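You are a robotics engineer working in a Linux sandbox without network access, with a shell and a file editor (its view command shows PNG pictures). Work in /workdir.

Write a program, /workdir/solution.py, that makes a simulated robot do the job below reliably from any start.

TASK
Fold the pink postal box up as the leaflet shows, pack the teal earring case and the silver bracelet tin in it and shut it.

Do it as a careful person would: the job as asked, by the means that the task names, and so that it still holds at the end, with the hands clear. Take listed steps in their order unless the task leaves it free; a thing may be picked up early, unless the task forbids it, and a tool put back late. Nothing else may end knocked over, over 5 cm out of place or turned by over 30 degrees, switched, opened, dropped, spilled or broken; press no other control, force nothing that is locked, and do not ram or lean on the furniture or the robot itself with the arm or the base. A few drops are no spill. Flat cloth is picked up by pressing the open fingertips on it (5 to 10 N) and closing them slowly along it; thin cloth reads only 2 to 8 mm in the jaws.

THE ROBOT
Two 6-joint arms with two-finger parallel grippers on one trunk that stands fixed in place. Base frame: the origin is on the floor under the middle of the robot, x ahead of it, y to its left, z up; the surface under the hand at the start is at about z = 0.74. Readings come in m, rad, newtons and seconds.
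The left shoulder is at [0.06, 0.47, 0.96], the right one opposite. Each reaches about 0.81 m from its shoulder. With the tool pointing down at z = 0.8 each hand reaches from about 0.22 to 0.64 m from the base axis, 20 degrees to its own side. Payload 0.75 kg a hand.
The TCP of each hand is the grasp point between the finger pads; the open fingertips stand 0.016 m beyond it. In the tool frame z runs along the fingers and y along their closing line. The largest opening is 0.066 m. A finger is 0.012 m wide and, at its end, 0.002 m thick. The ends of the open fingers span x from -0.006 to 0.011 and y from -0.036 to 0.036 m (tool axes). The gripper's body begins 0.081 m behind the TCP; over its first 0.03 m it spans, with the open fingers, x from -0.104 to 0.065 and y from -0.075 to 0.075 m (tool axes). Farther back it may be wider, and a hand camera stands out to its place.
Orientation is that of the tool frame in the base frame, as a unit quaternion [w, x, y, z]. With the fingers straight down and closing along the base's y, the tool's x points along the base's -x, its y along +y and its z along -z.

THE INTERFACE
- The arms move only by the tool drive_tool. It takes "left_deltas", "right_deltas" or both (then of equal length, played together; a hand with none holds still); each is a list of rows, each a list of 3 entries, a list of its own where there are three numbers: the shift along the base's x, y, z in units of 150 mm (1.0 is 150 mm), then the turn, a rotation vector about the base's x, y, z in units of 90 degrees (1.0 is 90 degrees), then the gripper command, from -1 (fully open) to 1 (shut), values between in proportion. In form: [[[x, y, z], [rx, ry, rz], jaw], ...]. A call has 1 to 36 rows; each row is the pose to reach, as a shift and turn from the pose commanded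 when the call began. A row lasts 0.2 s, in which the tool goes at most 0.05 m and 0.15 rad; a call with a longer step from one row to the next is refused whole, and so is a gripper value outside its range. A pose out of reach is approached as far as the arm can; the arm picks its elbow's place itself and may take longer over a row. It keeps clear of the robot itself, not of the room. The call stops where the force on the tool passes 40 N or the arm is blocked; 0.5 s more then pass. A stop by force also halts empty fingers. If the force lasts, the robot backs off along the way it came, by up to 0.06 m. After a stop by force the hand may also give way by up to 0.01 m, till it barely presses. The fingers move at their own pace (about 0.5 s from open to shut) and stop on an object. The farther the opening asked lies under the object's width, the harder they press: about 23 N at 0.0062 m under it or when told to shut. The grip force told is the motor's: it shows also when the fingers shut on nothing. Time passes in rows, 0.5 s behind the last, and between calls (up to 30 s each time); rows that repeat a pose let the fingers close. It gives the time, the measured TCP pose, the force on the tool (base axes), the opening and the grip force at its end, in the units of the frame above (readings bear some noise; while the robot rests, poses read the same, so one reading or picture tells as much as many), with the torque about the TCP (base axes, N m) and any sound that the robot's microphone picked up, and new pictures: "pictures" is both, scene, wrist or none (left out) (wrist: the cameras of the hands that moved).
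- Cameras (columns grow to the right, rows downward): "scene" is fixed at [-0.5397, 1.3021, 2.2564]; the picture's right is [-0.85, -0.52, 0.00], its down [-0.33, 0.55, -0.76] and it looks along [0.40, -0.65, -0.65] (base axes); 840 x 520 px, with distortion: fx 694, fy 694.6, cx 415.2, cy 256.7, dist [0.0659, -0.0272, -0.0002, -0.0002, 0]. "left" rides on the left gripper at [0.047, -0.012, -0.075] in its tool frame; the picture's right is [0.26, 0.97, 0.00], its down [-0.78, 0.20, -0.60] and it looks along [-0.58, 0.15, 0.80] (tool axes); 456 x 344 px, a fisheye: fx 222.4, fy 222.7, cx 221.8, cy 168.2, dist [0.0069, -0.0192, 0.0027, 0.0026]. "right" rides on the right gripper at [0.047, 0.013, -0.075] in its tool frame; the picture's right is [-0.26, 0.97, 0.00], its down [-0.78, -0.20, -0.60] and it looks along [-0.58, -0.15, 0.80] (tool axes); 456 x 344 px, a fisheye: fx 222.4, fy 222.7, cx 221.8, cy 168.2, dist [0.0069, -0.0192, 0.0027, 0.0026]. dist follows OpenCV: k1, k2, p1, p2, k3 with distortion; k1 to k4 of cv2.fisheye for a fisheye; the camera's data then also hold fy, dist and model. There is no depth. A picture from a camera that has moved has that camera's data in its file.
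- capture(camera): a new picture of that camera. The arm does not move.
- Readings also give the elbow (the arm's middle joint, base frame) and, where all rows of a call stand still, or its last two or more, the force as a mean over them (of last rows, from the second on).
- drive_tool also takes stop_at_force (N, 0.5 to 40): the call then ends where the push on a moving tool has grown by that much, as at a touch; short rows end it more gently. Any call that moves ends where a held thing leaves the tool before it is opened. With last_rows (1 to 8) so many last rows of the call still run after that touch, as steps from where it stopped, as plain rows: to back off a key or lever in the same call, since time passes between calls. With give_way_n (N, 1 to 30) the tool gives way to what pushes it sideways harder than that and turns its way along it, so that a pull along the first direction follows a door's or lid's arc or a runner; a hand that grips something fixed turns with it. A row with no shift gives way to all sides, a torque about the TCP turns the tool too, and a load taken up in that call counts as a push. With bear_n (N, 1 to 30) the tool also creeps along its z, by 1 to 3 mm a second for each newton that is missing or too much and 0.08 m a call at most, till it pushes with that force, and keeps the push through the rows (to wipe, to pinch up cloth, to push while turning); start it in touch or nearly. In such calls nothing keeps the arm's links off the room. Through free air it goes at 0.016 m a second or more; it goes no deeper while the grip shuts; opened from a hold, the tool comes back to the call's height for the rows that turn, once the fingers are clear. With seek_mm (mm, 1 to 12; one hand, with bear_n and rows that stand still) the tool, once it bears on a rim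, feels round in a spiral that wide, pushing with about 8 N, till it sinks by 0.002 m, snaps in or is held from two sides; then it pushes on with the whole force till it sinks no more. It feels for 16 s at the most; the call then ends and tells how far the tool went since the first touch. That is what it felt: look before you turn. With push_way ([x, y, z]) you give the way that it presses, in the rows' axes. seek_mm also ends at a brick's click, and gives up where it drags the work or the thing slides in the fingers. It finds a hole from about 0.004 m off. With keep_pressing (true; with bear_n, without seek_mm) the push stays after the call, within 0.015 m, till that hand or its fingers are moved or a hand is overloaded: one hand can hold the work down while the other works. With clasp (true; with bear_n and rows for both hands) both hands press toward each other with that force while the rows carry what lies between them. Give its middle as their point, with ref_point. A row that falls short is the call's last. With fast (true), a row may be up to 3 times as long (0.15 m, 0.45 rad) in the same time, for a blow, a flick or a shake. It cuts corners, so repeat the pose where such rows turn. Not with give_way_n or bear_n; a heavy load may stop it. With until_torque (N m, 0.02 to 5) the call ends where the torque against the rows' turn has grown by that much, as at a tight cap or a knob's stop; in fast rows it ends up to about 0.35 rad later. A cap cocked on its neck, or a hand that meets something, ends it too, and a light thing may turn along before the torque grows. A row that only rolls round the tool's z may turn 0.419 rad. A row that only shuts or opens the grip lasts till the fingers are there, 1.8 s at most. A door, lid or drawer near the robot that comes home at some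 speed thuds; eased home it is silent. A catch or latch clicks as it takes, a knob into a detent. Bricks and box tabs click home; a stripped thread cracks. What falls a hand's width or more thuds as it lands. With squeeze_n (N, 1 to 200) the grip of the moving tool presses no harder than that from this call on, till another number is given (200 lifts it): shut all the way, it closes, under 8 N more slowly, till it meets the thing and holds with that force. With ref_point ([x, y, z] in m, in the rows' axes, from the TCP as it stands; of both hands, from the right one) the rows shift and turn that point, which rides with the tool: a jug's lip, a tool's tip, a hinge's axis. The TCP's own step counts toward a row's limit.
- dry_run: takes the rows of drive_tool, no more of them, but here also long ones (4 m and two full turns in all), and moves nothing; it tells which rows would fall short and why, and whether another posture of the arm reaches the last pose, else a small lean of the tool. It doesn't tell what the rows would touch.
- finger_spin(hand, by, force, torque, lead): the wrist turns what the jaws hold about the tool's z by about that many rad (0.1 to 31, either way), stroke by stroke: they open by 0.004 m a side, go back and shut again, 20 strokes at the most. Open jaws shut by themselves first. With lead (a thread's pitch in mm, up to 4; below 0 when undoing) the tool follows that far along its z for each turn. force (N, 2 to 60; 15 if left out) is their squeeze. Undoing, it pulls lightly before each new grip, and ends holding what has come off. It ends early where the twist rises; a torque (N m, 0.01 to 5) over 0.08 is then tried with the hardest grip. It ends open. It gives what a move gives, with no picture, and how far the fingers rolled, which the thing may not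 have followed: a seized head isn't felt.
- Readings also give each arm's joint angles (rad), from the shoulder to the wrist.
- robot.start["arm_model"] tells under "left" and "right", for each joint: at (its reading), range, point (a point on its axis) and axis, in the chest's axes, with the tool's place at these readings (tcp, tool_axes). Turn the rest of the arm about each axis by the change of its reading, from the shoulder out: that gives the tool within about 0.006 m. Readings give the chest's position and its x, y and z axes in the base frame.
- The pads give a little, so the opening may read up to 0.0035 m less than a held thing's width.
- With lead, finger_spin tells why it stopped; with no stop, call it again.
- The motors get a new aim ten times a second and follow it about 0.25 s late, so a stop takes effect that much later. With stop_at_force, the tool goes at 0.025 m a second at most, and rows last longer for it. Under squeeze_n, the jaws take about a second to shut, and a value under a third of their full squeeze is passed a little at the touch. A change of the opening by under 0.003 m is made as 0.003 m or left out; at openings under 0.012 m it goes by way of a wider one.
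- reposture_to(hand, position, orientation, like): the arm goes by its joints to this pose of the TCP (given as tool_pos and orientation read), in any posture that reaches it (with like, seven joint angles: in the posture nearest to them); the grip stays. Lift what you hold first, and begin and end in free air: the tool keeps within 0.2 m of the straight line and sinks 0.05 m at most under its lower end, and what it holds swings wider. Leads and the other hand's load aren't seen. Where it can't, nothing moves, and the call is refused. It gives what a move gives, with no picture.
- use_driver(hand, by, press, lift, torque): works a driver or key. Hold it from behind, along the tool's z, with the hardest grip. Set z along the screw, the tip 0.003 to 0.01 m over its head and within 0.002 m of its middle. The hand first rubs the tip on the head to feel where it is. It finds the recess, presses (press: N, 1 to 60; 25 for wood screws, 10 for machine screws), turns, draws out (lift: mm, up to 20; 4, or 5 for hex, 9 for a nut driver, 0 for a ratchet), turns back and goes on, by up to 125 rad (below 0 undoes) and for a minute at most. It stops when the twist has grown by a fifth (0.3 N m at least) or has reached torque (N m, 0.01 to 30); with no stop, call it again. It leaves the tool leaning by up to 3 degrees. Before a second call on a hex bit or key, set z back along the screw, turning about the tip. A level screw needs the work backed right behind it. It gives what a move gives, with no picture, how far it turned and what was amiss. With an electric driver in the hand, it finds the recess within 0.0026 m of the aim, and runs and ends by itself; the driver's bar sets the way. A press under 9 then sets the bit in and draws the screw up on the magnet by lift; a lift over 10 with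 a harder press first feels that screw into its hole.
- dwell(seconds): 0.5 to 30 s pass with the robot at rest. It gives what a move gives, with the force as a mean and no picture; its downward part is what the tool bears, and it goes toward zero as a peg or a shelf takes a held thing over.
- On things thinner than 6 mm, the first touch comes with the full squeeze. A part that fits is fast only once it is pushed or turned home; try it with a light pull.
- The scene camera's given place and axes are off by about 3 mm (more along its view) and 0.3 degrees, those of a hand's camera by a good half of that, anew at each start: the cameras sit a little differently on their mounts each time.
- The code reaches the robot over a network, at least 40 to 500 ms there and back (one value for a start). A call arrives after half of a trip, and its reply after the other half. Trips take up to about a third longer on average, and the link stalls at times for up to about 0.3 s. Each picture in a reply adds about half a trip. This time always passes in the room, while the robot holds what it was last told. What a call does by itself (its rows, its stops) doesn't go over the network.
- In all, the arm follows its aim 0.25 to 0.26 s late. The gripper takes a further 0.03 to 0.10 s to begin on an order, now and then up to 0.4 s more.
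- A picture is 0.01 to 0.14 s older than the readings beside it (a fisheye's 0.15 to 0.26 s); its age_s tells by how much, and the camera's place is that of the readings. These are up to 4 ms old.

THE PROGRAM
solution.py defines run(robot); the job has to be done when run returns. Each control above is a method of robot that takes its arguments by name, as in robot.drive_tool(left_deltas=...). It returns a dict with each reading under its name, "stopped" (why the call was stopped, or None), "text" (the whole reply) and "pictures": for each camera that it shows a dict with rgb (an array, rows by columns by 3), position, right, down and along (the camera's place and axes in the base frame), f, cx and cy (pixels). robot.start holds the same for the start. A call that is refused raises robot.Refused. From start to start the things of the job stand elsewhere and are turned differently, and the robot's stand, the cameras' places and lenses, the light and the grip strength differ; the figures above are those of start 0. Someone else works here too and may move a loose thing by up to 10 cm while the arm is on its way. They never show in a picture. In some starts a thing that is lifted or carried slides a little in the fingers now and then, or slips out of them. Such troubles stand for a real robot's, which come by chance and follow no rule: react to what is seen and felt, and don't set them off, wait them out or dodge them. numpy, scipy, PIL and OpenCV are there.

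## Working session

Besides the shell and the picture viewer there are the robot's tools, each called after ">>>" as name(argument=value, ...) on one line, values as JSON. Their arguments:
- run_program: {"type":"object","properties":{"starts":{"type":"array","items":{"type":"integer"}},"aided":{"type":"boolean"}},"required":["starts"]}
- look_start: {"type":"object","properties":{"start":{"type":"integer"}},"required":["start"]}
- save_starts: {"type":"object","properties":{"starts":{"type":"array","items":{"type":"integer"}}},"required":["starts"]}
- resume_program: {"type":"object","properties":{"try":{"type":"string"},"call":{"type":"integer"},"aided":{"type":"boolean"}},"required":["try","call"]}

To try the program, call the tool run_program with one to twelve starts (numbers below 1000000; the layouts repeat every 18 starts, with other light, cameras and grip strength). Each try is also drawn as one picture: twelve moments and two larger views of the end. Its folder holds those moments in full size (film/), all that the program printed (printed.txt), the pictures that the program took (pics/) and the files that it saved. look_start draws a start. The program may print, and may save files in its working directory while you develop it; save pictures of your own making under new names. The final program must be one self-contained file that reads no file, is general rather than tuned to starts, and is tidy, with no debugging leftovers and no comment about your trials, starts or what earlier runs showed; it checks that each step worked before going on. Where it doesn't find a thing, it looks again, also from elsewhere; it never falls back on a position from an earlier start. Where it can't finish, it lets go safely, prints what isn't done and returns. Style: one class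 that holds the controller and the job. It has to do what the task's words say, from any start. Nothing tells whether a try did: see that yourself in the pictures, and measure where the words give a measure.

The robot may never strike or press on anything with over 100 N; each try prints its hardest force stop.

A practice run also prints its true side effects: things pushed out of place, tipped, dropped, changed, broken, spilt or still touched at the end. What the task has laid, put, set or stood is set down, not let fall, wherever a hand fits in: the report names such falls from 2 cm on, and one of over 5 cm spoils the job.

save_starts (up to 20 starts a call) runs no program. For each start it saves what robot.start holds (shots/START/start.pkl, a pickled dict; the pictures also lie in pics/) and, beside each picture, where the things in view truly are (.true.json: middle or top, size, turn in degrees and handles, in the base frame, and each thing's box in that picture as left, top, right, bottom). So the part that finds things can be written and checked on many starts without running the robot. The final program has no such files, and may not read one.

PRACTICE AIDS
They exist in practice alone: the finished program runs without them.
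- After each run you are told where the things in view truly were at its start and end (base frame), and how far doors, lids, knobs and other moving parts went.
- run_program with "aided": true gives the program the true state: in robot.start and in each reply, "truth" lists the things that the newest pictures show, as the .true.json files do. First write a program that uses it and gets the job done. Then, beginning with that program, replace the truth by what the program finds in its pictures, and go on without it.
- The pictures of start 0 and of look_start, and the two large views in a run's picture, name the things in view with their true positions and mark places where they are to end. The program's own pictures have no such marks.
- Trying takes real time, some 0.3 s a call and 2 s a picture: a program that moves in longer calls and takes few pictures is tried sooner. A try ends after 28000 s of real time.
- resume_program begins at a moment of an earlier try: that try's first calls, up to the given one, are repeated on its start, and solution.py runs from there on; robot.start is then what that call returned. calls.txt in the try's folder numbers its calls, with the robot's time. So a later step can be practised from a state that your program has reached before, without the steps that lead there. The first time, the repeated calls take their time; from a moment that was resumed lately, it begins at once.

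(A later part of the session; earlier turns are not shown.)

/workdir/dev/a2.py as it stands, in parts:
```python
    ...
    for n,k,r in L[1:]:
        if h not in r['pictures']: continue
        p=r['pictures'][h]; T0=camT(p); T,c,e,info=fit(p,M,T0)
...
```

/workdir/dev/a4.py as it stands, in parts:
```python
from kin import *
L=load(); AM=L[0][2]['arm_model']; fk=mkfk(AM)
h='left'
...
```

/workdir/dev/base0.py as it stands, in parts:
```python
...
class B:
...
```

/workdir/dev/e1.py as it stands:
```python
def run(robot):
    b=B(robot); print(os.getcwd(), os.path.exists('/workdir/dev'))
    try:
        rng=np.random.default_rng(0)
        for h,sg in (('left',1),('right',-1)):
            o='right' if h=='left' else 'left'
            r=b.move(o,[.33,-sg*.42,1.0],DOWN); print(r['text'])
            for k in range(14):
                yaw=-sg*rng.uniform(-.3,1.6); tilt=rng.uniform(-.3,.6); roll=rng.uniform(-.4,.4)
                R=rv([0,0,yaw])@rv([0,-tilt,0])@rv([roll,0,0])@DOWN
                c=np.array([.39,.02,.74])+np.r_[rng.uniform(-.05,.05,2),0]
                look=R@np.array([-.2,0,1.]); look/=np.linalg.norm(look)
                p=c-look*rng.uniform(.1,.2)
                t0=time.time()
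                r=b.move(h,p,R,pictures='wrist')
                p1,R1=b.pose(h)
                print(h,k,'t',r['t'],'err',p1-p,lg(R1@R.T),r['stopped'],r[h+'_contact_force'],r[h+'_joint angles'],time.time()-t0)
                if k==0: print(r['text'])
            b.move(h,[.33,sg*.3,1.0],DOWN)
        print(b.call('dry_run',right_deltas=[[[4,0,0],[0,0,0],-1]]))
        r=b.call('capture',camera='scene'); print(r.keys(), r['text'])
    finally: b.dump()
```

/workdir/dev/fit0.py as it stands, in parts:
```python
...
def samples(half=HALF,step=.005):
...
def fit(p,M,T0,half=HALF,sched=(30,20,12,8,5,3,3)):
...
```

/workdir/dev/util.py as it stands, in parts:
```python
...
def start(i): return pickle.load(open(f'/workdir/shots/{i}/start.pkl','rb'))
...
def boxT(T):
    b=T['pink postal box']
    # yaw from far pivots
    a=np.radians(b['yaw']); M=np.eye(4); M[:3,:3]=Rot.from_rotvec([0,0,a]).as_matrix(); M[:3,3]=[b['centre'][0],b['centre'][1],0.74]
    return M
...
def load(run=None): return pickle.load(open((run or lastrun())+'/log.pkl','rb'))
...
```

```bash
cd /workdir
cd dev; python3 -c "
from util import *
L=load('/workdir/runs/002_start3')
for n,k,r in L[1:]:
    if n=='drive_tool':
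        t=[l for l in r['text'].split('\n') if not any(l.startswith(s) for s in ('t:','left_','right_','chest')) and 'allow' not in l]
        if t: print(t,[k for k in r if 'short' in k])
"
cat > core.py <<'EOF'
import numpy as np, cv2
from scipy.spatial.transform import Rotation
from scipy.optimize import least_squares
from scipy.ndimage import map_coordinates

HANDS = ('left', 'right')
SIDE = {'left': -1, 'right': 1}
JOINTS = [0, 1, 3, 4, 5, 6]
TABLE = 0.74
CARD = 0.003
TIP = 0.016
EX, EY, EZ = np.eye(3)


def unit(v):
    return np.asarray(v, float) / np.linalg.norm(v)


def rot(v):
    return cv2.Rodrigues(np.asarray(v, float))[0]


def rotvec(R):
    return Rotation.from_matrix(R).as_rotvec()


def pose(p=(0, 0, 0), R=np.eye(3)):
    T = np.eye(4)
    T[:3, :3], T[:3, 3] = R, p
    return T


def inv(T):
    return pose(-T[:3, :3].T @ T[:3, 3], T[:3, :3].T)


def apply(T, P):
    return np.asarray(P) @ T[:3, :3].T + T[:3, 3]


def nudge(x):
    return pose(x[:3], rot(x[3:]))


def gap(A, B):
    return np.r_[A[:3, 3] - B[:3, 3], rotvec(A[:3, :3] @ B[:3, :3].T)]


def shifted(T, d):
    return pose(T[:3, 3] + d[:3], rot(d[3:]) @ T[:3, :3])


def flat_pose(x, y, yaw):
    return pose((x, y, TABLE), rot(EZ * yaw))


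def frame(z, y):
    z = unit(z)
    y = unit(y - z * np.dot(y, z))
    return np.column_stack([np.cross(y, z), y, z])


def project(pic, T, P):
    Q = (np.asarray(P) - T[:3, 3]) @ T[:3, :3]
    k = pic['dist']
    if pic['model'] == 'fisheye':
        r = np.hypot(Q[..., 0], Q[..., 1]) + 1e-12
        a = np.arctan2(r, Q[..., 2])
        b = np.minimum(a * a, 2.5)
        s = a * (1 + b * (k[0] + b * (k[1] + b * (k[2] + b * k[3])))) / r
    else:
        z = np.maximum(Q[..., 2], 1e-3)
        b = np.minimum((Q[..., 0] ** 2 + Q[..., 1] ** 2) / z ** 2, 1.5)
        s = (1 + b * (k[0] + b * (k[1] + b * k[4]))) / z
    return np.stack([pic['f'] * Q[..., 0] * s + pic['cx'], pic['fy'] * Q[..., 1] * s + pic['cy']], -1)


def camera_pose(pic):
    u, _, v = np.linalg.svd(np.column_stack([pic['right'], pic['down'], pic['along']]))
    return pose(pic['position'], u @ v)


class Stuck(Exception):
    pass


class Core:
    def __init__(self, robot):
        self.robot, self.now = robot, robot.start
        chest = np.array(self.now['chest position'])
        model = robot.start['arm_model']
        self.shoulder = {h: chest + model[h]['point'][1] for h in HANDS}
        self.limits = np.array(model['right']['range'])[JOINTS]
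        self.upper, self.bend, self.fore, self.hand = np.hypot(.3, .06), np.arctan2(.06, .3), .3, .2
        self.cmd = {h: self.reading(h) for h in HANDS}
        self.jaw = {h: -1.0 for h in HANDS}
        self.band = {h: np.array([7, 13, 10, 3, 3, 3]) * 1e-3 for h in HANDS}
        self.lag = {h: np.zeros(6) for h in HANDS}
        self.aim = {h: self.joints(h) for h in HANDS}
        self.calib = {h: np.zeros(20) for h in HANDS}
        self.mount = {h: inv(self.reading(h)) @ camera_pose(self.now['pictures'][h]) for h in HANDS}
        self.views = []

    # ---- readings and kinematics
    def call(self, name, **args):
        reply = getattr(self.robot, name)(**args)
        if 'left_tool_pos' in reply:
            self.now = reply
        return reply

    def reading(self, h):
        q = self.now[h + '_orientation']
        return pose(self.now[h + '_tool_pos'], Rotation.from_quat([*q[1:], q[0]]).as_matrix())

    def joints(self, h):
        return np.array(self.now[h + '_joint angles'])[JOINTS]

    def fk(self, h, q):
        s = SIDE[h]
        Rz = rot(EZ * s * q[0])
        a, b = q[1] + self.bend, q[1] + q[2]
        wrist = Rz @ [self.upper * np.sin(a) + self.fore * np.sin(b), 0, self.upper * np.cos(a) + self.fore * np.cos(b)]
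        R = Rz @ rot(EY * b) @ rot(EZ * s * q[3]) @ rot(EY * q[4]) @ rot(EZ * s * q[5])
        return pose(self.shoulder[h] + wrist + self.hand * R[:, 2], R)

    def ik(self, h, T, near):
        s = SIDE[h]
        w = T[:3, 3] - self.hand * T[:3, 2] - self.shoulder[h]
        r, d = np.hypot(w[0], w[1]), np.linalg.norm(w)
        c = (d * d - self.upper ** 2 - self.fore ** 2) / (2 * self.upper * self.fore)
        if abs(c) > .995:
            return None
        elbow = np.arccos(c)
        a = np.arctan2(r, w[2]) - np.arctan2(self.fore * np.sin(elbow), self.upper + self.fore * c)
        yaw = np.arctan2(w[1], w[0])
        W = (rot(EZ * yaw) @ rot(EY * (a + elbow))).T @ T[:3, :3]
        best = None
        for k in (1, -1):
            q = np.array([s * yaw, a - self.bend, elbow + self.bend, s * np.arctan2(k * W[1, 2], k * W[0, 2]),
                          k * np.arccos(np.clip(W[2, 2], -1, 1)), s * np.arctan2(k * W[2, 1], -k * W[2, 0])])
            if best is None or np.abs(q - near).sum() < np.abs(best - near).sum():
                best = q
        return best

    def true_pose(self, h, q, c=None):
        c = self.calib[h] if c is None else c
        reach = self.upper * np.sin(q[1] + self.bend) + self.fore * np.sin(q[1] + q[2])
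        sag = np.array([0, c[6] * (reach - .5), c[7] * (np.sin(q[1] + q[2]) - .8), 0, 0, 0])
        S = pose(self.shoulder[h])
        return S @ nudge(c[8:14]) @ inv(S) @ self.fk(h, q + c[:6] + sag)

    def tool(self, h):
        q = self.joints(h)
        return shifted(self.true_pose(h, q), gap(self.reading(h), self.fk(h, q)))

    def solve(self, h, T, near):
        """Joint readings at which the tool truly is at T."""
        q, goal = near, T
        for _ in range(3):
            goal = shifted(T, gap(self.fk(h, q), self.true_pose(h, q)))
            q = self.ik(h, goal, near)
            if q is None:
                return None
        return q

    # ---- motion
    def send(self, tracks, **options):
        """Drive through rows of (commanded pose, jaw), per hand."""
        args = {}
        for h, rows in tracks.items():
            steps = [(gap(T, self.cmd[h]), jaw) for T, jaw in rows]
            args[h + '_deltas'] = [[(d[:3] / .15).tolist(), (d[3:] / (np.pi / 2)).tolist(), float(jaw)] for d, jaw in steps]
        reply = self.call('drive_tool', **args, **options)
        for h, rows in tracks.items():
            self.cmd[h], self.jaw[h] = rows[-1]
        if reply['stopped'] or 'short' in reply['text']:
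            print('STOP', reply['stopped'], [l for l in reply['text'].split('\n') if 'short' in l])
            for h in tracks:
                self.cmd[h], self.aim[h], self.lag[h] = self.reading(h), self.joints(h), np.zeros(6)
        return reply

    def rows_for(self, h, qs, jaws):
        """Commands that lead the joints through qs in spite of their friction."""
        rows, last = [], self.cmd[h]
        for q, jaw in zip(qs, jaws):
            step = q - self.aim[h]
            share = np.clip(np.abs(step) / .002, 0, 1)
            self.lag[h] = self.lag[h] * (1 - share) + share * np.sign(step) * self.band[h]
            self.aim[h] = q
            T = self.fk(h, q + self.lag[h])
            d = gap(T, last)
            n = int(max(np.linalg.norm(d[:3]) / .049, np.linalg.norm(d[3:]) / .147)) + 1
            rows += [(shifted(last, d * i / n), jaw) for i in range(1, n + 1)]
            last = T
        return rows

    def play(self, tracks, **options):
        n = max(map(len, tracks.values()))
        tracks = {h: rows + rows[-1:] * (n - len(rows)) for h, rows in tracks.items()}
        for i in range(0, n, 36):
            extra = options if i + 36 >= n else {}
            reply = self.send({h: rows[i:i + 36] for h, rows in tracks.items()}, **extra)
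            if reply['stopped']:
                break
        return reply

    def line(self, h, poses, speed):
        """Joint path along straight lines through true poses."""
        qs, q = [], self.aim[h]
        last = self.true_pose(h, q)
        for T in poses:
            d = gap(T, last)
            n = int(max(np.linalg.norm(d[:3]) / (speed * .2), np.linalg.norm(d[3:]) / min(.12, speed * 1.6))) + 1
            for i in range(1, n + 1):
                q = self.solve(h, shifted(last, d * i / n), q)
                if q is None:
                    raise Stuck(f'the {h} hand cannot reach')
                qs.append(q)
            last = T
        return qs

    def move(self, h, poses, speed=.08, jaw=None, rest=0, **options):
        poses = [poses] if np.ndim(poses) == 2 else poses
        qs = self.line(h, poses, speed)
        qs += qs[-1:] * rest
        jaw = self.jaw[h] if jaw is None else jaw
        return self.play({h: self.rows_for(h, qs, [jaw] * len(qs))}, **options)

    def swing(self, goals, jaw=None, rest=0, **options):
        """Joint-space move of one or both arms."""
        tracks = {}
        for h, q in goals.items():
            q0 = self.aim[h]
            n = int(np.abs(q - q0).max() / .1) + 2
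            qs = [q0 + (q - q0) * (1 - np.cos(np.pi * i / n)) / 2 for i in range(1, n + 1)] + [q] * rest
            tracks[h] = self.rows_for(h, qs, [self.jaw[h] if jaw is None else jaw] * len(qs))
        return self.play(tracks, **options)

    def measure_friction(self):
        """Rock every joint to and fro: gives its dead band and where the command lies."""
        wiggle = np.array([.05, .06, .07, .06, .06, .06])
        base = {h: self.joints(h) for h in HANDS}
        lags = {h: [] for h in HANDS}
        for way in (-1, 1, -1):
            self.send({h: [(self.fk(h, base[h] + wiggle * k * way), self.jaw[h]) for k in (-.7, -.3, .1, .4, .7, .7, .7)][2 * (not lags[h]):] for h in HANDS})
            for h in HANDS:
                lags[h].append(gap(self.cmd[h], self.reading(h)))
        for h in HANDS:
            J = np.column_stack([gap(self.fk(h, base[h] + e * 1e-4), self.fk(h, base[h])) / 1e-4 for e in np.eye(6)])
            self.band[h] = np.clip(np.linalg.solve(J, (lags[h][1] - lags[h][2]) / 2), 0, .03)
            self.cmd[h] = shifted(self.cmd[h], -(lags[h][1] + lags[h][2]) / 2)
            self.lag[h], self.aim[h] = -self.band[h], self.joints(h)
            print(h, 'band', (self.band[h] * 1000).round(1), 'offset', ((lags[h][1] + lags[h][2]) * 500).round(1))
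EOF
cat > devbase.py <<'EOF'
import sys, pickle, os
sys.path.insert(0,'/workdir/dev')
from core import *
import fit0
np.set_printoptions(suppress=True,precision=4,linewidth=200)
DOWN=np.diag([-1.,1,-1])
SHORT={'back wall':'back','front wall':'front','left side':'sL','right side':'sR','wall top':'top','inner wall':'inner','left back ear':'eLB','right back ear':'eRB','left front ear':'eLF','right front ear':'eRF','lid':'lid','lid flap':'flap','left lid wing':'wL','right lid wing':'wR'}
class Dev(Core):
    def __init__(s,robot):
        s.log=[('start',{},robot.start,None)]; s.ncall=0
        if 'arm_model' in robot.start: super().__init__(robot)
        else: s.robot=robot; s.now=robot.start
        s.T={}; s.upd(robot.start)
    def upd(s,r):
        for t in r.get('truth',[]): s.T[t['name'].replace('pink postal box','').strip()]=t
    def call(s,name,**k):
        r=super().call(name,**k); s.ncall+=1; s.upd(r)
        s.log.append((name,k,r,{h:(s.tool(h),s.aim[h].copy(),s.lag[h].copy()) for h in HANDS}))
        return r
    def tbox(s):
        b=s.T['']; return flat_pose(b['centre'][0],b['centre'][1],np.radians(b['yaw']))
    def snap(s,name):
        st={k:v for k,v in s.__dict__.items() if k not in('robot','log')}
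        os.makedirs('/workdir/snaps',exist_ok=True)
        pickle.dump(st,open(f'snap_{name}.pkl','wb')); print('SNAP',name,'call',s.ncall,os.getcwd())
    def restore(s,run,name):
        s.__dict__.update(pickle.load(open(f'/workdir/runs/{run}/snap_{name}.pkl','rb')))
    def dump(s): pickle.dump(s.log,open('log.pkl','wb'))
    def angles(s,r=None):
        r=r or s.log[-1][2]
        return {SHORT[n]:t['now'] for t in r.get('truth',[]) for n in [t['name'][16:]] if n in SHORT}
    def tip(s,h,y=0): return apply(inv(s.box)@s.tool(h),[0,y,TIP])
    def show(s,label,h=None,cam=None,y=0):
        if cam:
            for c in cam.split(): s.call('capture',camera=c)
        b=s.T['']; d=apply(inv(s.box),b['centre'])*1000
        yaw=(b['yaw']-np.degrees(np.arctan2(s.box[1,0],s.box[0,0]))+180)%360-180
        txt=f"{label:10s} #{s.ncall} box {d[0]:.0f},{d[1]:.0f},{d[2]:.0f} y{yaw:.0f} t{b['tilt']} "+' '.join(f'{k}={v:.0f}' for k,v in s.angles().items() if abs(v)>.8)
        if h: txt+=f" | {h[0]} tip {(s.tip(h,y)*1000).round(1)} F {(s.box[:3,:3].T@s.now[h+'_contact_force']).round(0)} w {s.now[h+'_grip_width']*1000:.1f}"
        snd=[l for l in s.now['text'].split('\n') if 'sound' in l or 'heard' in l]
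        print(txt,*snd)
    def at(s,p,R,y=0):
        """tool pose with fingertip at p (box frame, mm)"""
        return s.box@pose(np.array(p)/1000,R)@pose((0,-y,-TIP))
    def look_poses(s,h):
        c=s.box[:3,3]; d=c-s.shoulder[h]; az=np.arctan2(d[1],d[0]); out=[]
        for yaw,tilt,roll,dist in ((-.9,.3,.35,.15),(0,.1,0,.14),(.9,.3,-.35,.15),(.5,.75,.3,.11),(-.5,.75,-.3,.11),(0,.4,0,.2)):
            for back in np.arange(0,.3,.02):
                R=rot(EZ*az)@rot(-EY*tilt)@rot(EX*roll)@DOWN@rot(EZ*yaw)
                T=pose(c-unit(R@[-.35,0,1])*dist-rot(EZ*az)@EX*back,R)
                T[2,3]=max(T[2,3],.81)
                q=s.ik(h,T,np.array([1,.5,1,0,1,0]))
                if q is not None and q[2]>.7: out.append(q); break
        return out
    def park(s,h): return np.array([.25,-.2,1.9,0,1.4,.25])
    def add_view(s,h,pic):
        q=s.joints(h); T0=s.tool(h)@s.mount[h]@nudge(s.calib[h][14:])
        T,n,e,(m,nn,ok,_,rr,seg)=fit0.fit(pic,s.box,T0)
        S,N,_=fit0.samples(); P=apply(s.box,np.c_[S,np.full(len(S),.003)])[ok]
        J=np.column_stack([((project(pic,T@nudge(x*1e-5),P)-project(pic,T,P))*nn[ok]).sum(1)/1e-5 for x in np.eye(6)])
        cov=np.linalg.inv(J.T@J/1.5**2+np.eye(6))+np.diag([.0007]*3+[.002]*3)**2
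        s.views.append((h,q,inv(s.box)@T,np.linalg.inv(np.linalg.cholesky(cov)),s.lag[h]/s.band[h].clip(1e-4)))
    def calibrate(s):
        pri=np.r_[.02,.02,.02,.04,.04,.04,.02,.02,[.002]*3,[.005]*3,[.0012]*3,[.003]*3]
        for h in HANDS:
            V=[v for v in s.views if v[0]==h]
            if not V: continue
            def errs(c):
                out=[]
                for _,q,C,W,_ in V:
                    D=inv(s.box@C)@s.true_pose(h,q,c)@s.mount[h]@nudge(c[14:]); out.append(W@np.r_[D[:3,3],rotvec(D[:3,:3])])
                return np.concatenate(out)
            r=least_squares(lambda c:np.r_[errs(c),c/pri],s.calib[h],x_scale=pri,loss='soft_l1',f_scale=2); s.calib[h]=r.x
            print(h,'offs',np.degrees(r.x[:6]).round(2),'rms',np.sqrt(np.mean(errs(r.x)**2)).round(2))
    def setup(s):
        s.box=s.tbox(); s.measure_friction()
        for h in HANDS:
            s.swing({o:s.park(o) for o in HANDS if o!=h})
            for q in s.look_poses(h):
                r=s.swing({h:q},rest=2,pictures='wrist'); s.add_view(h,r['pictures'][h])
                print(h,'track',(gap(s.reading(h),s.fk(h,q))*1000).round(1),q.round(2))
            s.swing({h:s.park(h)})
        s.calibrate()
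def main(robot,f):
    s=Dev(robot)
    try: f(s)
    finally: s.dump()
EOF
cd ..; cat > solution.py <<'EOF'
import sys; sys.path.insert(0,'/workdir/dev')
from devbase import *
def job(s):
    s.setup(); s.snap('cal')
def run(robot): main(robot,job)
EOF
```

```text
['left hand out of reach, approached as far as the arm can: row 7 (row 7: joint 2 at its end (1 is at the shoulder); short by 0.014 m and 0.105 rad)'] []
['right hand out of reach, approached as far as the arm can: row 4 (row 4: the arm is stretched; short by 0.003 m and 0.017 rad)'] []
['right hand out of reach, approached as far as the arm can: row 4 (row 4: the arm is stretched; short by 0.009 m and 0.07 rad)'] []
['right hand out of reach, approached as far as the arm can: row 9 (row 9: the arm is stretched; short by 0.005 m and 0.122 rad)'] []
```

>>> run_program(starts=[3], aided=true)

```text
start 3: the program ran to its end; ended at 87 s after 21 calls; force stops 0; side effects: none; picture: runs/004_start3/film.png
truly, at the start (base frame, m): pink postal box middle [0.387, 0.05, 0.741], turned 160.0 degrees; teal earring case middle [0.391, -0.354, 0.757], turned 170.0 degrees; pink postal box inside top [0.387, 0.048, 0.743], turned 160.0 degrees; silver bracelet tin middle [0.366, -0.441, 0.757], turned 164.0 degrees; pink postal box back wall middle [0.356, -0.035, 0.741], turned to -0.0 degrees (shut 90.0, open 0.0); grey order pad middle [0.378, -0.398, 0.744], turned 164.0 degrees; pink postal box right side middle [0.279, 0.09, 0.741], turned to -0.0 degrees (shut 90.0, open 0.0); pink postal box right back ear middle [0.248, 0.008, 0.741], turned to 0.0 degrees (shut 90.0, open 0.0); pink postal box front wall middle [0.419, 0.135, 0.741], turned to -0.0 degrees (shut 90.0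, open 0.0); pink postal box left side middle [0.496, 0.01, 0.741], turned to -0.0 degrees (shut 90.0, open 0.0); pink postal box lid flap middle [0.298, -0.191, 0.741], turned to -0.0 degrees (shut 90.0, open 0.0); pink postal box lid middle [0.326, -0.115, 0.741], turned to -0.0 degrees (shut 90.0, open 0.0); pink postal box right front ear middle [0.309, 0.172, 0.741], turned to -0.0 degrees (shut 90.0, open 0.0); pink postal box left back ear middle [0.465, -0.072, 0.741], turned to 0.0 degrees (shut 90.0, open 0.0); pink postal box wall top middle [0.43, 0.165, 0.741], turned to -0.0 degrees (shut 90.0, open 0.0); pink postal box left lid wing middle [0.421, -0.154, 0.741], turned to 0.0 degrees (shut 90.0, open 0.0)
truly, at the end (base frame, m): pink postal box middle [0.389, 0.035, 0.742], turned 162.0 degrees; teal earring case middle [0.391, -0.354, 0.757], turned 170.0 degrees; pink postal box inside top [0.389, 0.033, 0.743], turned 162.0 degrees; silver bracelet tin middle [0.366, -0.441, 0.757], turned 164.0 degrees; grey order pad middle [0.378, -0.398, 0.744], turned 164.0 degrees; pink postal box lid flap middle [0.31, -0.21, 0.742], turned to 0.1 degrees (shut 90.0, open 0.0); pink postal box left lid wing middle [0.432, -0.167, 0.742], turned to 0.2 degrees (shut 90.0, open 0.0); pink postal box inner wall middle [0.437, 0.182, 0.741], turned to 0.0 degrees (shut 90.0, open 0.0); pink postal box right front ear middle [0.306, 0.154, 0.742], turned to 0.0 degrees (shut 90.0, open 0.0); pink postal box lid middle [0.335, -0.133, 0.742], turned to 0.0 degrees (shut 90.0, open 0.0); pink postal box wall top middle [0.427, 0.152, 0.742], turned to 0.0 degrees (shut 90.0, open 0.0); pink postal box front wall middle [0.417, 0.121, 0.742], turned to 0.0 degrees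 (shut 90.0, open 0.0); pink postal box right lid wing middle [0.236, -0.104, 0.742], turned to 0.1 degrees (shut 90.0, open 0.0); pink postal box left back ear middle [0.472, -0.084, 0.742], turned to 0.0 degrees (shut 90.0, open 0.0)
truly, parts that move: pink postal box back wall turns from 90 (shut) to 0 (open) degrees: -0 at the start, -0 to -0 on the way, -0 at the end; pink postal box right side turns from 90 (shut) to 0 (open) degrees: -0 at the start, -0 to -0 on the way, 0 at the end; pink postal box right back ear turns from 90 (shut) to 0 (open) degrees: 0 at the start, 0 to 0.1 on the way, 0.1 at the end; pink postal box front wall turns from 90 (shut) to 0 (open) degrees: -0 at the start, -0 to -0 on the way, 0 at the end; pink postal box left side turns from 90 (shut) to 0 (open) degrees: -0 at the start, -0 to -0 on the way, 0 at the end; pink postal box lid flap turns from 90 (shut) to 0 (open) degrees: -0 at the start, -0 to 0.1 on the way, 0.1 at the end; pink postal box lid turns from 90 (shut) to 0 (open) degrees: -0 at the start, -0 to -0 on the way, 0 at the end; pink postal box right front ear turns from 90 (shut) to 0 (open) degrees: -0 at the start, -0 to -0 on the way, 0 at the end
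left band [ 4.9 19.6  0.   4.1  7.1  2.4] offset [-1.3  1.4  1.4 -2.  -2.6  1.5]
right band [ 8.6 11.2  8.3  0.   1.6  6.8] offset [ 0.1 -0.5  3.   0.1 -3.6  0.5]
left track [ -0.5   0.4   8.7 -14.7 -12.4 -12.8] [ 1.27  0.49  1.69 -0.57  0.89  1.66]
left track [-5.6  4.9  6.2 -6.7 27.6  0.1] [ 0.91  0.46  1.59 -0.    1.    0.  ]
left track [-2.8  1.5  0.5  6.6 45.1 -7.6] [ 0.55  0.49  1.69  0.57  0.89 -1.66]
left track [ -3.3   0.1  10.6  -8.5  24.5 -29.6] [ 1.14  0.4   2.24 -1.92  0.49  1.65]
left track [ -1.5   3.2  16.3 -24.8  -2.4   0.9] [ 0.68  0.4   2.24  1.92  0.49 -1.65]
left track [ -5.1   6.9   7.8  -5.7  27.6 -14.3] [ 0.91  0.07  2.15  0.    0.52 -0.  ]
right track [ -3.2  -2.7  -5.2 -10.5  35.7   6.9] [ 0.71  0.72  1.27  0.5   1.03 -1.49]
right track [ -2.3  -3.5 -10.3 -10.8  18.6   2.6] [ 1.01  0.73  1.1  -0.    1.21  0.  ]
right track [ -1.1  -5.4  -6.8 -23.7  -5.8   0.1] [ 1.31  0.72  1.27 -0.5   1.03  1.49]
right track [-0.7 -5.4 -4.  -0.7  9.7 -4.7] [ 0.82  0.55  1.91  1.62  0.42 -1.27]
right track [-1.2 -3.3  4.3  5.1 12.4 14.7] [ 1.19  0.55  1.91 -1.62  0.42  1.27]
right track [ 0.8 -4.9 -1.7 -3.   6.7  7.2] [ 1.01  0.3   1.82 -0.    0.62 -0.  ]
left offs [-0.57  0.41 -0.17  0.53  2.4   0.35] rms 0.66
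right offs [-0.3   0.18 -0.59  0.38  0.92 -0.46] rms 3.75
SNAP cal call 21 /workdir/runs/004_start3
```

```bash
cd /workdir/dev; python3 -c "
from util import *
L=load()
for i,(n,k,r,st) in enumerate(L):
    b=[t for t in r['truth'] if t['name']=='pink postal box']
    print(i,r['t'],len(k.get('left_deltas',k.get('right_deltas',[]))),b and (b[0]['centre'],b[0]['yaw']),r['left_tool_pos'],r['right_tool_pos'], r['left_contact_force'],r['right_contact_force'])
    if i<4: print('   ',r['left_joint angles'],r['right_joint angles'])
"
```

```text
0 0.0 0 ([0.387, 0.05, 0.741], 160.0) [0.3518, 0.023, 0.9883] [0.379, -0.3091, 0.9901] [1.0, -1.1, 0.5] [0.2, -0.1, 1.4]
    [0.991, 0.714, 0.0, 0.723, 0.002, 1.73, 0.988] [0.468, 0.031, 0.0, 1.77, 0.0, 1.36, 0.463]
1 1.6 5 ([0.387, 0.05, 0.741], 160.0) [0.3807, 0.0256, 1.0121] [0.4034, -0.318, 1.0124] [-0.8, -0.7, -3.9] [-0.8, 1.2, -3.3]
    [0.96, 0.7, 0.0, 0.67, -0.038, 1.695, 0.948] [0.438, 0.007, 0.0, 1.726, -0.042, 1.321, 0.422]
2 3.7 7 ([0.387, 0.05, 0.741], 160.0) [0.3251, 0.023, 0.9605] [0.3536, -0.3021, 0.966] [0.3, 0.0, 0.9] [0.7, -1.3, 3.6]
    [1.021, 0.749, 0.0, 0.759, 0.042, 1.773, 1.025] [0.496, 0.066, 0.0, 1.813, 0.042, 1.396, 0.497]
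3 5.8 7 ([0.387, 0.05, 0.741], 160.0) [0.3806, 0.0241, 1.0149] [0.4016, -0.3173, 1.0111] [-1.3, 1.1, -4.1] [0.6, 0.1, -3.5]
    [0.96, 0.707, 0.0, 0.649, -0.035, 1.705, 0.946] [0.442, 0.003, 0.0, 1.735, -0.042, 1.318, 0.429]
4 7.3 4 ([0.387, 0.05, 0.741], 160.0) [0.3808, 0.0242, 1.0154] [0.3549, -0.3961, 1.0322] [-1.1, 0.8, -4.0] [6.2, 2.7, 2.1]
5 10.7 14 ([0.387, 0.05, 0.741], 160.0) [0.2796, 0.0493, 0.8539] [0.3544, -0.3962, 1.0318] [3.0, -8.7, -2.2] [5.0, 2.9, 1.2]
6 15.6 20 ([0.387, 0.05, 0.741], 160.0) [0.345, 0.1016, 0.8731] [0.3539, -0.3966, 1.0316] [-0.8, -1.0, -2.1] [5.1, 1.6, 1.5]
7 20.4 20 ([0.387, 0.05, 0.741], 160.0) [0.4114, 0.1549, 0.8457] [0.3534, -0.3967, 1.0315] [1.2, -1.6, 1.9] [4.7, 2.2, -0.1]
8 28.4 36 ([0.387, 0.05, 0.741], 160.0) [0.3147, 0.116, 0.8206] [0.3531, -0.397, 1.0315] [4.1, -5.2, -5.2] [2.7, 1.2, 0.1]
9 29.3 1 ([0.387, 0.05, 0.741], 160.0) [0.3146, 0.116, 0.8206] [0.353, -0.397, 1.0315] [2.0, -4.5, -4.2] [2.2, 0.9, 0.7]
10 37.3 36 ([0.387, 0.05, 0.741], 160.0) [0.3271, 0.1351, 0.8226] [0.3529, -0.3974, 1.0316] [-3.2, 1.1, 3.9] [1.3, 1.1, -0.2]
11 39.2 6 ([0.387, 0.05, 0.741], 160.0) [0.3385, 0.1363, 0.8263] [0.3529, -0.3974, 1.0317] [-3.8, 2.6, 2.4] [2.0, 0.6, 0.1]
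12 44.6 23 ([0.387, 0.05, 0.741], 160.0) [0.2993, 0.1629, 0.8959] [0.3528, -0.3975, 1.0318] [0.9, 1.2, -4.7] [1.7, 0.9, -0.1]
13 47.8 12 ([0.387, 0.05, 0.741], 160.0) [0.3486, 0.3974, 1.0368] [0.3527, -0.3976, 1.0318] [-0.3, -0.9, -4.0] [1.4, 0.9, -0.2]
14 48.9 2 ([0.387, 0.05, 0.741], 160.0) [0.3487, 0.3978, 1.0372] [0.3527, -0.3976, 1.0319] [-0.2, 0.2, -4.0] [1.4, 0.8, 0.4]
15 55.0 27 ([0.387, 0.05, 0.741], 160.0) [0.3495, 0.3976, 1.0385] [0.4213, -0.0528, 0.84] [-0.2, -1.3, -3.5] [-8.1, -6.9, 1.5]
16 59.4 18 ([0.387, 0.05, 0.741], 160.0) [0.3495, 0.3977, 1.0393] [0.3532, -0.0036, 0.8566] [-0.1, -0.4, -2.1] [-1.9, -4.7, -1.6]
17 63.8 18 ([0.387, 0.05, 0.741], 160.0) [0.35, 0.3979, 1.0399] [0.2794, 0.035, 0.8384] [0.8, -1.0, -1.3] [3.9, 9.3, -2.3]
18 70.8 31 ([0.387, 0.05, 0.741], 160.0) [0.3502, 0.398, 1.0407] [0.3479, -0.0428, 0.806] [0.2, -0.7, -1.6] [3.1, 4.9, -3.8]
19 78.8 36 ([0.389, 0.035, 0.742], 162.0) [0.3506, 0.3982, 1.0415] [0.3236, -0.0258, 0.8143] [0.5, -0.9, -0.5] [0.1, 0.3, 1.5]
20 83.6 20 ([0.389, 0.035, 0.742], 162.0) [0.3506, 0.3983, 1.0418] [0.3163, -0.0686, 0.8864] [0.7, -0.7, -0.5] [-0.9, 1.0, -4.7]
21 87.0 13 ([0.389, 0.035, 0.742], 162.0) [0.3506, 0.3983, 1.0419] [0.356, -0.3953, 1.0329] [0.6, -0.7, -0.6] [5.8, 1.9, 2.2]
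```

```bash
cd /workdir; cat > solution.py <<'EOF'
import sys; sys.path.insert(0,'/workdir/dev')
from devbase import *
def job(s):
    rng=np.random.default_rng(1); D=[]
    def rep(h,q):
        T=s.fk(h,q); x=Rotation.from_matrix(T[:3,:3]).as_quat()
        r=s.call('reposture_to',hand=h,position=T[:3,3].tolist(),orientation=[x[3],*x[:3]],like=np.insert(q,2,0).tolist())
        s.cmd[h]=T; s.aim[h]=q; s.lag[h]*=0; s.band[h]*=0
        print('rep',r['t'],((q-s.joints(h))*1000).round(0))
    for h in HANDS: rep(h,s.park(h))
    for h in HANDS:
        for k in range(8):
            while True:
                q=np.array([rng.uniform(.5,1.1),rng.uniform(0.2,.9),rng.uniform(.8,2),rng.uniform(-1,1),rng.uniform(.4,1.3),rng.uniform(-1,1)])
                T=s.fk(h,q)
                if .86<T[2,3]<.98 and T[0,3]<.45 and T[0,3]>.3: break
            s.swing({h:q})
            for j in range(4):
                sg=rng.choice([-1,1],6); q2=q+sg*.06*np.array([1,1,1,1,1,1]) if j%2==0 else q
                sg=np.sign(q2-s.aim[h])
                n=(2,2,6,6)[j]; q0=s.aim[h].copy()
                s.play({h:s.rows_for(h,[q0+(q2-q0)*i/n for i in range(1,n+1)],[-1]*n)})
                D.append((h,q2,sg,s.joints(h),s.reading(h),s.cmd[h],s.now[h+'_contact_force'],n))
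        s.swing({h:s.park(h)})
    pickle.dump(D,open('D.pkl','wb'))
    for h in HANDS:
        E=[d for d in D if d[0]==h]
        Q=np.array([d[1] for d in E]); S=np.array([d[2] for d in E])
        L1=np.array([d[1]-d[3] for d in E])*1000; L2=np.array([d[1]-s.ik(h,d[4],d[1]) for d in E])*1000
        print(h,'joint reading vs pose reading',(L1-L2).mean(0).round(1),(L1-L2).std(0).round(1))
        for j in range(6):
            A=np.c_[S[:,j],np.ones(len(S))]; x=np.linalg.lstsq(A,L2[:,j],rcond=None)[0]
            print(h,j,x.round(1),'res',(L2[:,j]-A@x).std().round(1))
def run(robot): main(robot,job)
EOF
```

```text
(no output)
```

>>> run_program(starts=[3,5])

```text
start 3: the program ran to its end; ended at 156 s after 84 calls; force stops 0; side effects: none; picture: runs/005_start3/film.png
truly, at the start (base frame, m): pink postal box middle [0.387, 0.05, 0.741], turned 160.0 degrees; teal earring case middle [0.391, -0.354, 0.757], turned 170.0 degrees; pink postal box inside top [0.387, 0.048, 0.743], turned 160.0 degrees; silver bracelet tin middle [0.366, -0.441, 0.757], turned 164.0 degrees; pink postal box back wall middle [0.356, -0.035, 0.741], turned to -0.0 degrees (shut 90.0, open 0.0); grey order pad middle [0.378, -0.398, 0.744], turned 164.0 degrees; pink postal box right side middle [0.279, 0.09, 0.741], turned to -0.0 degrees (shut 90.0, open 0.0); pink postal box right back ear middle [0.248, 0.008, 0.741], turned to 0.0 degrees (shut 90.0, open 0.0); pink postal box front wall middle [0.419, 0.135, 0.741], turned to -0.0 degrees (shut 90.0, open 0.0); pink postal box left side middle [0.496, 0.01, 0.741], turned to -0.0 degrees (shut 90.0, open 0.0); pink postal box lid flap middle [0.298, -0.191, 0.741], turned to -0.0 degrees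 (shut 90.0, open 0.0); pink postal box lid middle [0.326, -0.115, 0.741], turned to -0.0 degrees (shut 90.0, open 0.0); pink postal box right front ear middle [0.309, 0.172, 0.741], turned to -0.0 degrees (shut 90.0, open 0.0); pink postal box left back ear middle [0.465, -0.072, 0.741], turned to 0.0 degrees (shut 90.0, open 0.0); pink postal box wall top middle [0.43, 0.165, 0.741], turned to -0.0 degrees (shut 90.0, open 0.0); pink postal box left lid wing middle [0.421, -0.154, 0.741], turned to 0.0 degrees (shut 90.0, open 0.0)
truly, at the end (base frame, m): pink postal box middle [0.387, 0.05, 0.741], turned 160.0 degrees; teal earring case middle [0.391, -0.354, 0.757], turned 170.0 degrees; pink postal box inside top [0.387, 0.048, 0.743], turned 160.0 degrees; silver bracelet tin middle [0.366, -0.441, 0.757], turned 164.0 degrees; grey order pad middle [0.378, -0.398, 0.744], turned 164.0 degrees; pink postal box lid flap middle [0.298, -0.191, 0.741], turned to -0.0 degrees (shut 90.0, open 0.0); pink postal box inner wall middle [0.441, 0.195, 0.741], turned to -0.0 degrees (shut 90.0, open 0.0); pink postal box right front ear middle [0.309, 0.172, 0.741], turned to -0.0 degrees (shut 90.0, open 0.0); pink postal box wall top middle [0.43, 0.165, 0.741], turned to -0.0 degrees (shut 90.0, open 0.0); pink postal box left lid wing middle [0.421, -0.154, 0.741], turned to 0.0 degrees (shut 90.0, open 0.0); pink postal box front wall middle [0.419, 0.135, 0.741], turned to -0.0 degrees (shut 90.0, open 0.0); pink postal box lid middle [0.326, -0.115, 0.741], turned to -0.0 degrees (shut 90.0, open 0.0); pink postal box right side middle [0.279, 0.09, 0.741], turned to -0.0 degrees (shut 90.0, open 0.0); pink postal box right lid wing middle [0.229, -0.082,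 0.741], turned to 0.0 degrees (shut 90.0, open 0.0); pink postal box left back ear middle [0.465, -0.072, 0.741], turned to 0.0 degrees (shut 90.0, open 0.0); pink postal box left front ear middle [0.526, 0.092, 0.741], turned to -0.0 degrees (shut 90.0, open 0.0)
truly, parts that move: pink postal box back wall turns from 90 (shut) to 0 (open) degrees: -0 at the start, -0 to -0 on the way, -0 at the end; pink postal box right side turns from 90 (shut) to 0 (open) degrees: -0 at the start, -0 to -0 on the way, -0 at the end; pink postal box right back ear turns from 90 (shut) to 0 (open) degrees: 0 at the start, 0 to 0 on the way, 0 at the end; pink postal box front wall turns from 90 (shut) to 0 (open) degrees: -0 at the start, -0 to -0 on the way, -0 at the end; pink postal box left side turns from 90 (shut) to 0 (open) degrees: -0 at the start, -0 to -0 on the way, -0 at the end; pink postal box lid flap turns from 90 (shut) to 0 (open) degrees: -0 at the start, -0 to -0 on the way, -0 at the end; pink postal box lid turns from 90 (shut) to 0 (open) degrees: -0 at the start, -0 to -0 on the way, -0 at the end; pink postal box right front ear turns from 90 (shut) to 0 (open) degrees: -0 at the start, -0 to -0 on the way, -0 at the end
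rep 2.1 [ -5. -24.   5.   0.  -5.  -5.]
rep 3.3 [ -5. -20.   1.   0.   2. -10.]
left joint reading vs pose reading [-0.3 -2.4  2.4  0.1 -0.5  0.2] [0.8 0.8 1.4 1.4 1.5 1.6]
left 0 [ 4.2 -0. ] res 2.3
left 1 [ 13.5 -20.4] res 3.6
left 2 [  9.3 -10. ] res 4.5
left 3 [2.8 1.8] res 5.1
left 4 [ 3.9 -1.1] res 3.6
left 5 [4.3 0. ] res 4.7
right joint reading vs pose reading [-0.2 -1.8  1.7  0.4 -0.4  0.6] [0.6 0.9 1.1 1.3 1.3 1.4]
right 0 [4.1 0.5] res 2.5
right 1 [ 13.5 -20.6] res 4.4
right 2 [  9.9 -10.3] res 5.2
right 3 [2.6 2. ] res 5.0
right 4 [3.1 0.2] res 2.9
right 5 [ 6.  -0.4] res 4.0

start 5: the program ran to its end; ended at 152 s after 84 calls; force stops 0; side effects: none; picture: runs/005_start5/film.png
truly, at the start (base frame, m): pink postal box middle [0.413, 0.028, 0.741], turned 175.0 degrees; teal earring case middle [0.457, -0.371, 0.757], turned 115.0 degrees; pink postal box inside top [0.413, 0.026, 0.743], turned 175.0 degrees; silver bracelet tin middle [0.371, -0.4, 0.757], turned 109.0 degrees; pink postal box lid flap middle [0.39, -0.228, 0.741], turned to -0.0 degrees (shut 90.0, open 0.0); grey order pad middle [0.414, -0.385, 0.744], turned 109.0 degrees; pink postal box right side middle [0.298, 0.038, 0.741], turned to -0.0 degrees (shut 90.0, open 0.0); pink postal box right lid wing middle [0.294, -0.141, 0.741], turned to 0.0 degrees (shut 90.0, open 0.0); pink postal box lid middle [0.397, -0.148, 0.741], turned to -0.0 degrees (shut 90.0, open 0.0); pink postal box right front ear middle [0.306, 0.126, 0.741], turned to -0.0 degrees (shut 90.0, open 0.0); pink postal box right back ear middle [0.29, -0.049, 0.741], turned to 0.0 degrees (shut 90.0, open 0.0); pink postal box front wall middle [0.421, 0.118, 0.741], turned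 to -0.0 degrees (shut 90.0, open 0.0); pink postal box back wall middle [0.405, -0.062, 0.741], turned to -0.0 degrees (shut 90.0, open 0.0); pink postal box left lid wing middle [0.499, -0.16, 0.741], turned to 0.0 degrees (shut 90.0, open 0.0); pink postal box wall top middle [0.424, 0.151, 0.741], turned to -0.0 degrees (shut 90.0, open 0.0); pink postal box inner wall middle [0.427, 0.182, 0.741], turned to -0.0 degrees (shut 90.0, open 0.0)
truly, at the end (base frame, m): pink postal box middle [0.413, 0.028, 0.741], turned 175.0 degrees; teal earring case middle [0.457, -0.371, 0.757], turned 115.0 degrees; pink postal box inside top [0.413, 0.026, 0.743], turned 175.0 degrees; silver bracelet tin middle [0.371, -0.4, 0.757], turned 109.0 degrees; grey order pad middle [0.414, -0.385, 0.744], turned 109.0 degrees; pink postal box lid flap middle [0.39, -0.228, 0.741], turned to -0.0 degrees (shut 90.0, open 0.0); pink postal box inner wall middle [0.427, 0.182, 0.741], turned to -0.0 degrees (shut 90.0, open 0.0); pink postal box lid middle [0.397, -0.148, 0.741], turned to -0.0 degrees (shut 90.0, open 0.0); pink postal box wall top middle [0.424, 0.151, 0.741], turned to -0.0 degrees (shut 90.0, open 0.0); pink postal box right lid wing middle [0.294, -0.141, 0.741], turned to 0.0 degrees (shut 90.0, open 0.0); pink postal box right front ear middle [0.306, 0.126, 0.741], turned to -0.0 degrees (shut 90.0, open 0.0); pink postal box left lid wing middle [0.499, -0.16, 0.741], turned to 0.0 degrees (shut 90.0, open 0.0); pink postal box front wall middle [0.421, 0.118, 0.741], turned to -0.0 degrees (shut 90.0, open 0.0); pink postal box back wall middle [0.405, -0.062, 0.741], turned to -0.0 degrees (shut 90.0, open 0.0); pink postal box left front ear middle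 [0.536, 0.105, 0.741], turned to -0.0 degrees (shut 90.0, open 0.0); pink postal box right back ear middle [0.29, -0.049, 0.741], turned to 0.0 degrees (shut 90.0, open 0.0)
truly, parts that move: pink postal box lid flap turns from 90 (shut) to 0 (open) degrees: -0 at the start, -0 to -0 on the way, -0 at the end; pink postal box right side turns from 90 (shut) to 0 (open) degrees: -0 at the start, -0 to -0 on the way, -0 at the end; pink postal box right lid wing turns from 90 (shut) to 0 (open) degrees: 0 at the start, 0 to 0 on the way, 0 at the end; pink postal box lid turns from 90 (shut) to 0 (open) degrees: -0 at the start, -0 to -0 on the way, -0 at the end; pink postal box right front ear turns from 90 (shut) to 0 (open) degrees: -0 at the start, -0 to -0 on the way, -0 at the end; pink postal box right back ear turns from 90 (shut) to 0 (open) degrees: 0 at the start, 0 to 0 on the way, 0 at the end; pink postal box front wall turns from 90 (shut) to 0 (open) degrees: -0 at the start, -0 to -0 on the way, -0 at the end; pink postal box back wall turns from 90 (shut) to 0 (open) degrees: -0 at the start, -0 to -0 on the way, -0 at the end
rep 2.1 [ -5. -24.   5.  -3.  -7.  -1.]
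rep 3.2 [ -7. -22.   1.   2.  -5.  -7.]
left joint reading vs pose reading [-0.3 -1.8  1.6  0.4 -0.6  0.4] [0.7 0.8 1.3 1.2 1.3 1.6]
left 0 [ 3.5 -0.8] res 2.8
left 1 [ 12.5 -19.3] res 3.5
left 2 [  9.4 -11.9] res 4.3
left 3 [4.4 1.1] res 4.0
left 4 [3.5 0.3] res 4.0
left 5 [5.5 0.3] res 4.1
right joint reading vs pose reading [-0.6 -2.4  2.8  1.1 -0.9 -0.3] [0.7 0.7 1.5 1.3 1.6 1.7]
right 0 [2.7 1.6] res 2.9
right 1 [ 12.4 -20.9] res 4.0
right 2 [  9.1 -10.9] res 5.2
right 3 [3.4 1.1] res 6.1
right 4 [2.5 0. ] res 4.3
right 5 [5.4 3. ] res 6.8
```

```bash
cd /workdir/dev; cat > a5.py <<'EOF'
from devbase import *
class R: pass
r=R(); r.start=pickle.load(open('/workdir/shots/3/start.pkl','rb')); s=Core(r)
D=pickle.load(open('/workdir/runs/005_start3/D.pkl','rb'))+pickle.load(open('/workdir/runs/005_start5/D.pkl','rb'))
def f(x):
    s.upper,s.bend,s.fore,s.hand=x
    return np.concatenate([gap(d[4],s.fk(d[0],d[3]))*[1,1,1,.3,.3,.3] for d in D])
x0=[s.upper,s.bend,s.fore,s.hand]; r=least_squares(f,x0); print(np.round(x0,5),r.x.round(5).tolist(),r.fun.reshape(-1,6).std(0)*1000)
f(r.x)
Q=np.array([d[1] for d in D]); S=np.array([d[2] for d in D]); L=np.array([d[1]-d[3] for d in D])*1000; N=np.array([d[7] for d in D])
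g1=s.upper*np.sin(Q[:,1]+s.bend); g2=np.sin(Q[:,1]+Q[:,2]); g3=np.array([ (s.fk(d[0],d[1])[:2,2]@unit((s.fk(d[0],d[1])[:3,3]-s.shoulder[d[0]])[:2])) for d in D])
for j in range(6):
  for n in (2,6):
    m=N==n
    for name,A in (('own',np.c_[S[:,j],np.ones(len(S))]),('grav',np.c_[S[:,j],np.ones(len(S)),g1,g2,g3]),('all',np.c_[S,np.ones(len(S)),g1,g2,g3])):
        if name=='own' : continue
        x=np.linalg.lstsq(A[m],L[m,j],rcond=None)[0]; print(j,n,name,x.round(1),'res',(L[m,j]-A[m]@x).std().round(1))
EOF
python3 a5.py
```

```text
[0.3059 0.1974 0.3    0.2   ] [0.3059, 0.19588, 0.30016, 0.19967] [0.3152 0.2726 0.3531 0.422  0.3326 0.4428]
0 2 grav [  2.3  12.   -0.2 -14.3   3.1] res 3.1
0 2 all [  4.1   0.1   0.6  -2.4  -0.2  -0.4  11.9  -0.2 -14.4   3.7] res 2.7
0 6 grav [ 4.9 -3.8  1.3  2.9  1.7] res 1.9
0 6 all [ 5.1 -0.5 -0.4  0.1  0.3  0.1  0.3  5.5 -2.5  1.7] res 1.8
1 2 grav [ 13.4 -14.5 -52.3   3.   -2.3] res 4.1
1 2 all [ -0.2  13.   -0.9  -0.3   0.    0.2 -10.3 -48.   -2.4  -2.4] res 4.0
1 6 grav [ 13.1   1.1 -42.1 -14.6  -4.6] res 2.8
1 6 all [ -0.1  13.1  -0.6  -0.1   0.5   0.5   4.2 -40.3 -18.3  -4.8] res 2.6
2 2 grav [  9.6   5.3   8.9 -17.9   1.4] res 5.8
2 2 all [  0.2  -0.4   9.7   0.2  -0.7  -0.1   7.3  12.6 -20.6   0.9] res 5.7
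2 6 grav [ 9.1 -6.2  0.1 -1.8 -1.9] res 3.9
2 6 all [-0.3  0.3  9.1  0.7 -0.8 -0.2 -9.1 -2.6  2.2 -2.6] res 3.7
3 2 grav [  4.7 -35.2   6.   42.1  -5.4] res 4.6
3 2 all [ -0.3   1.4   0.6   4.8   0.6  -0.5 -42.7  -6.3  52.7  -4.8] res 4.4
3 6 grav [  2.3 -19.5   5.5  21.9   0.5] res 4.8
3 6 all [ -0.3   1.    0.4   2.2  -0.7   0.5 -27.7  -3.5  33.    0.1] res 4.6
4 2 grav [ 3.6 -4.1  2.3  6.1 -6.4] res 3.8
4 2 all [ 0.3  0.  -0.4 -0.7  3.7 -0.2 -2.9  2.5  4.6 -6.2] res 3.7
4 6 grav [ 2.6  5.7  3.  -5.6 -5.1] res 3.5
4 6 all [-0.2  0.4  0.4 -1.   2.7  0.1  3.7  0.4 -2.9 -4.9] res 3.4
5 2 grav [  6.3  18.8 -29.9 -17.1   9.5] res 5.1
5 2 all [ -0.2  -0.6   0.2  -1.2  -0.7   6.1  23.4 -22.1 -23.7   9.1] res 4.8
5 6 grav [ 3.7 -8.4  0.3 10.7 -1.8] res 4.1
5 6 all [-0.  -0.7 -0.2  0.9  1.1  4.1 -4.7  5.   5.5 -1.2] res 3.9
```

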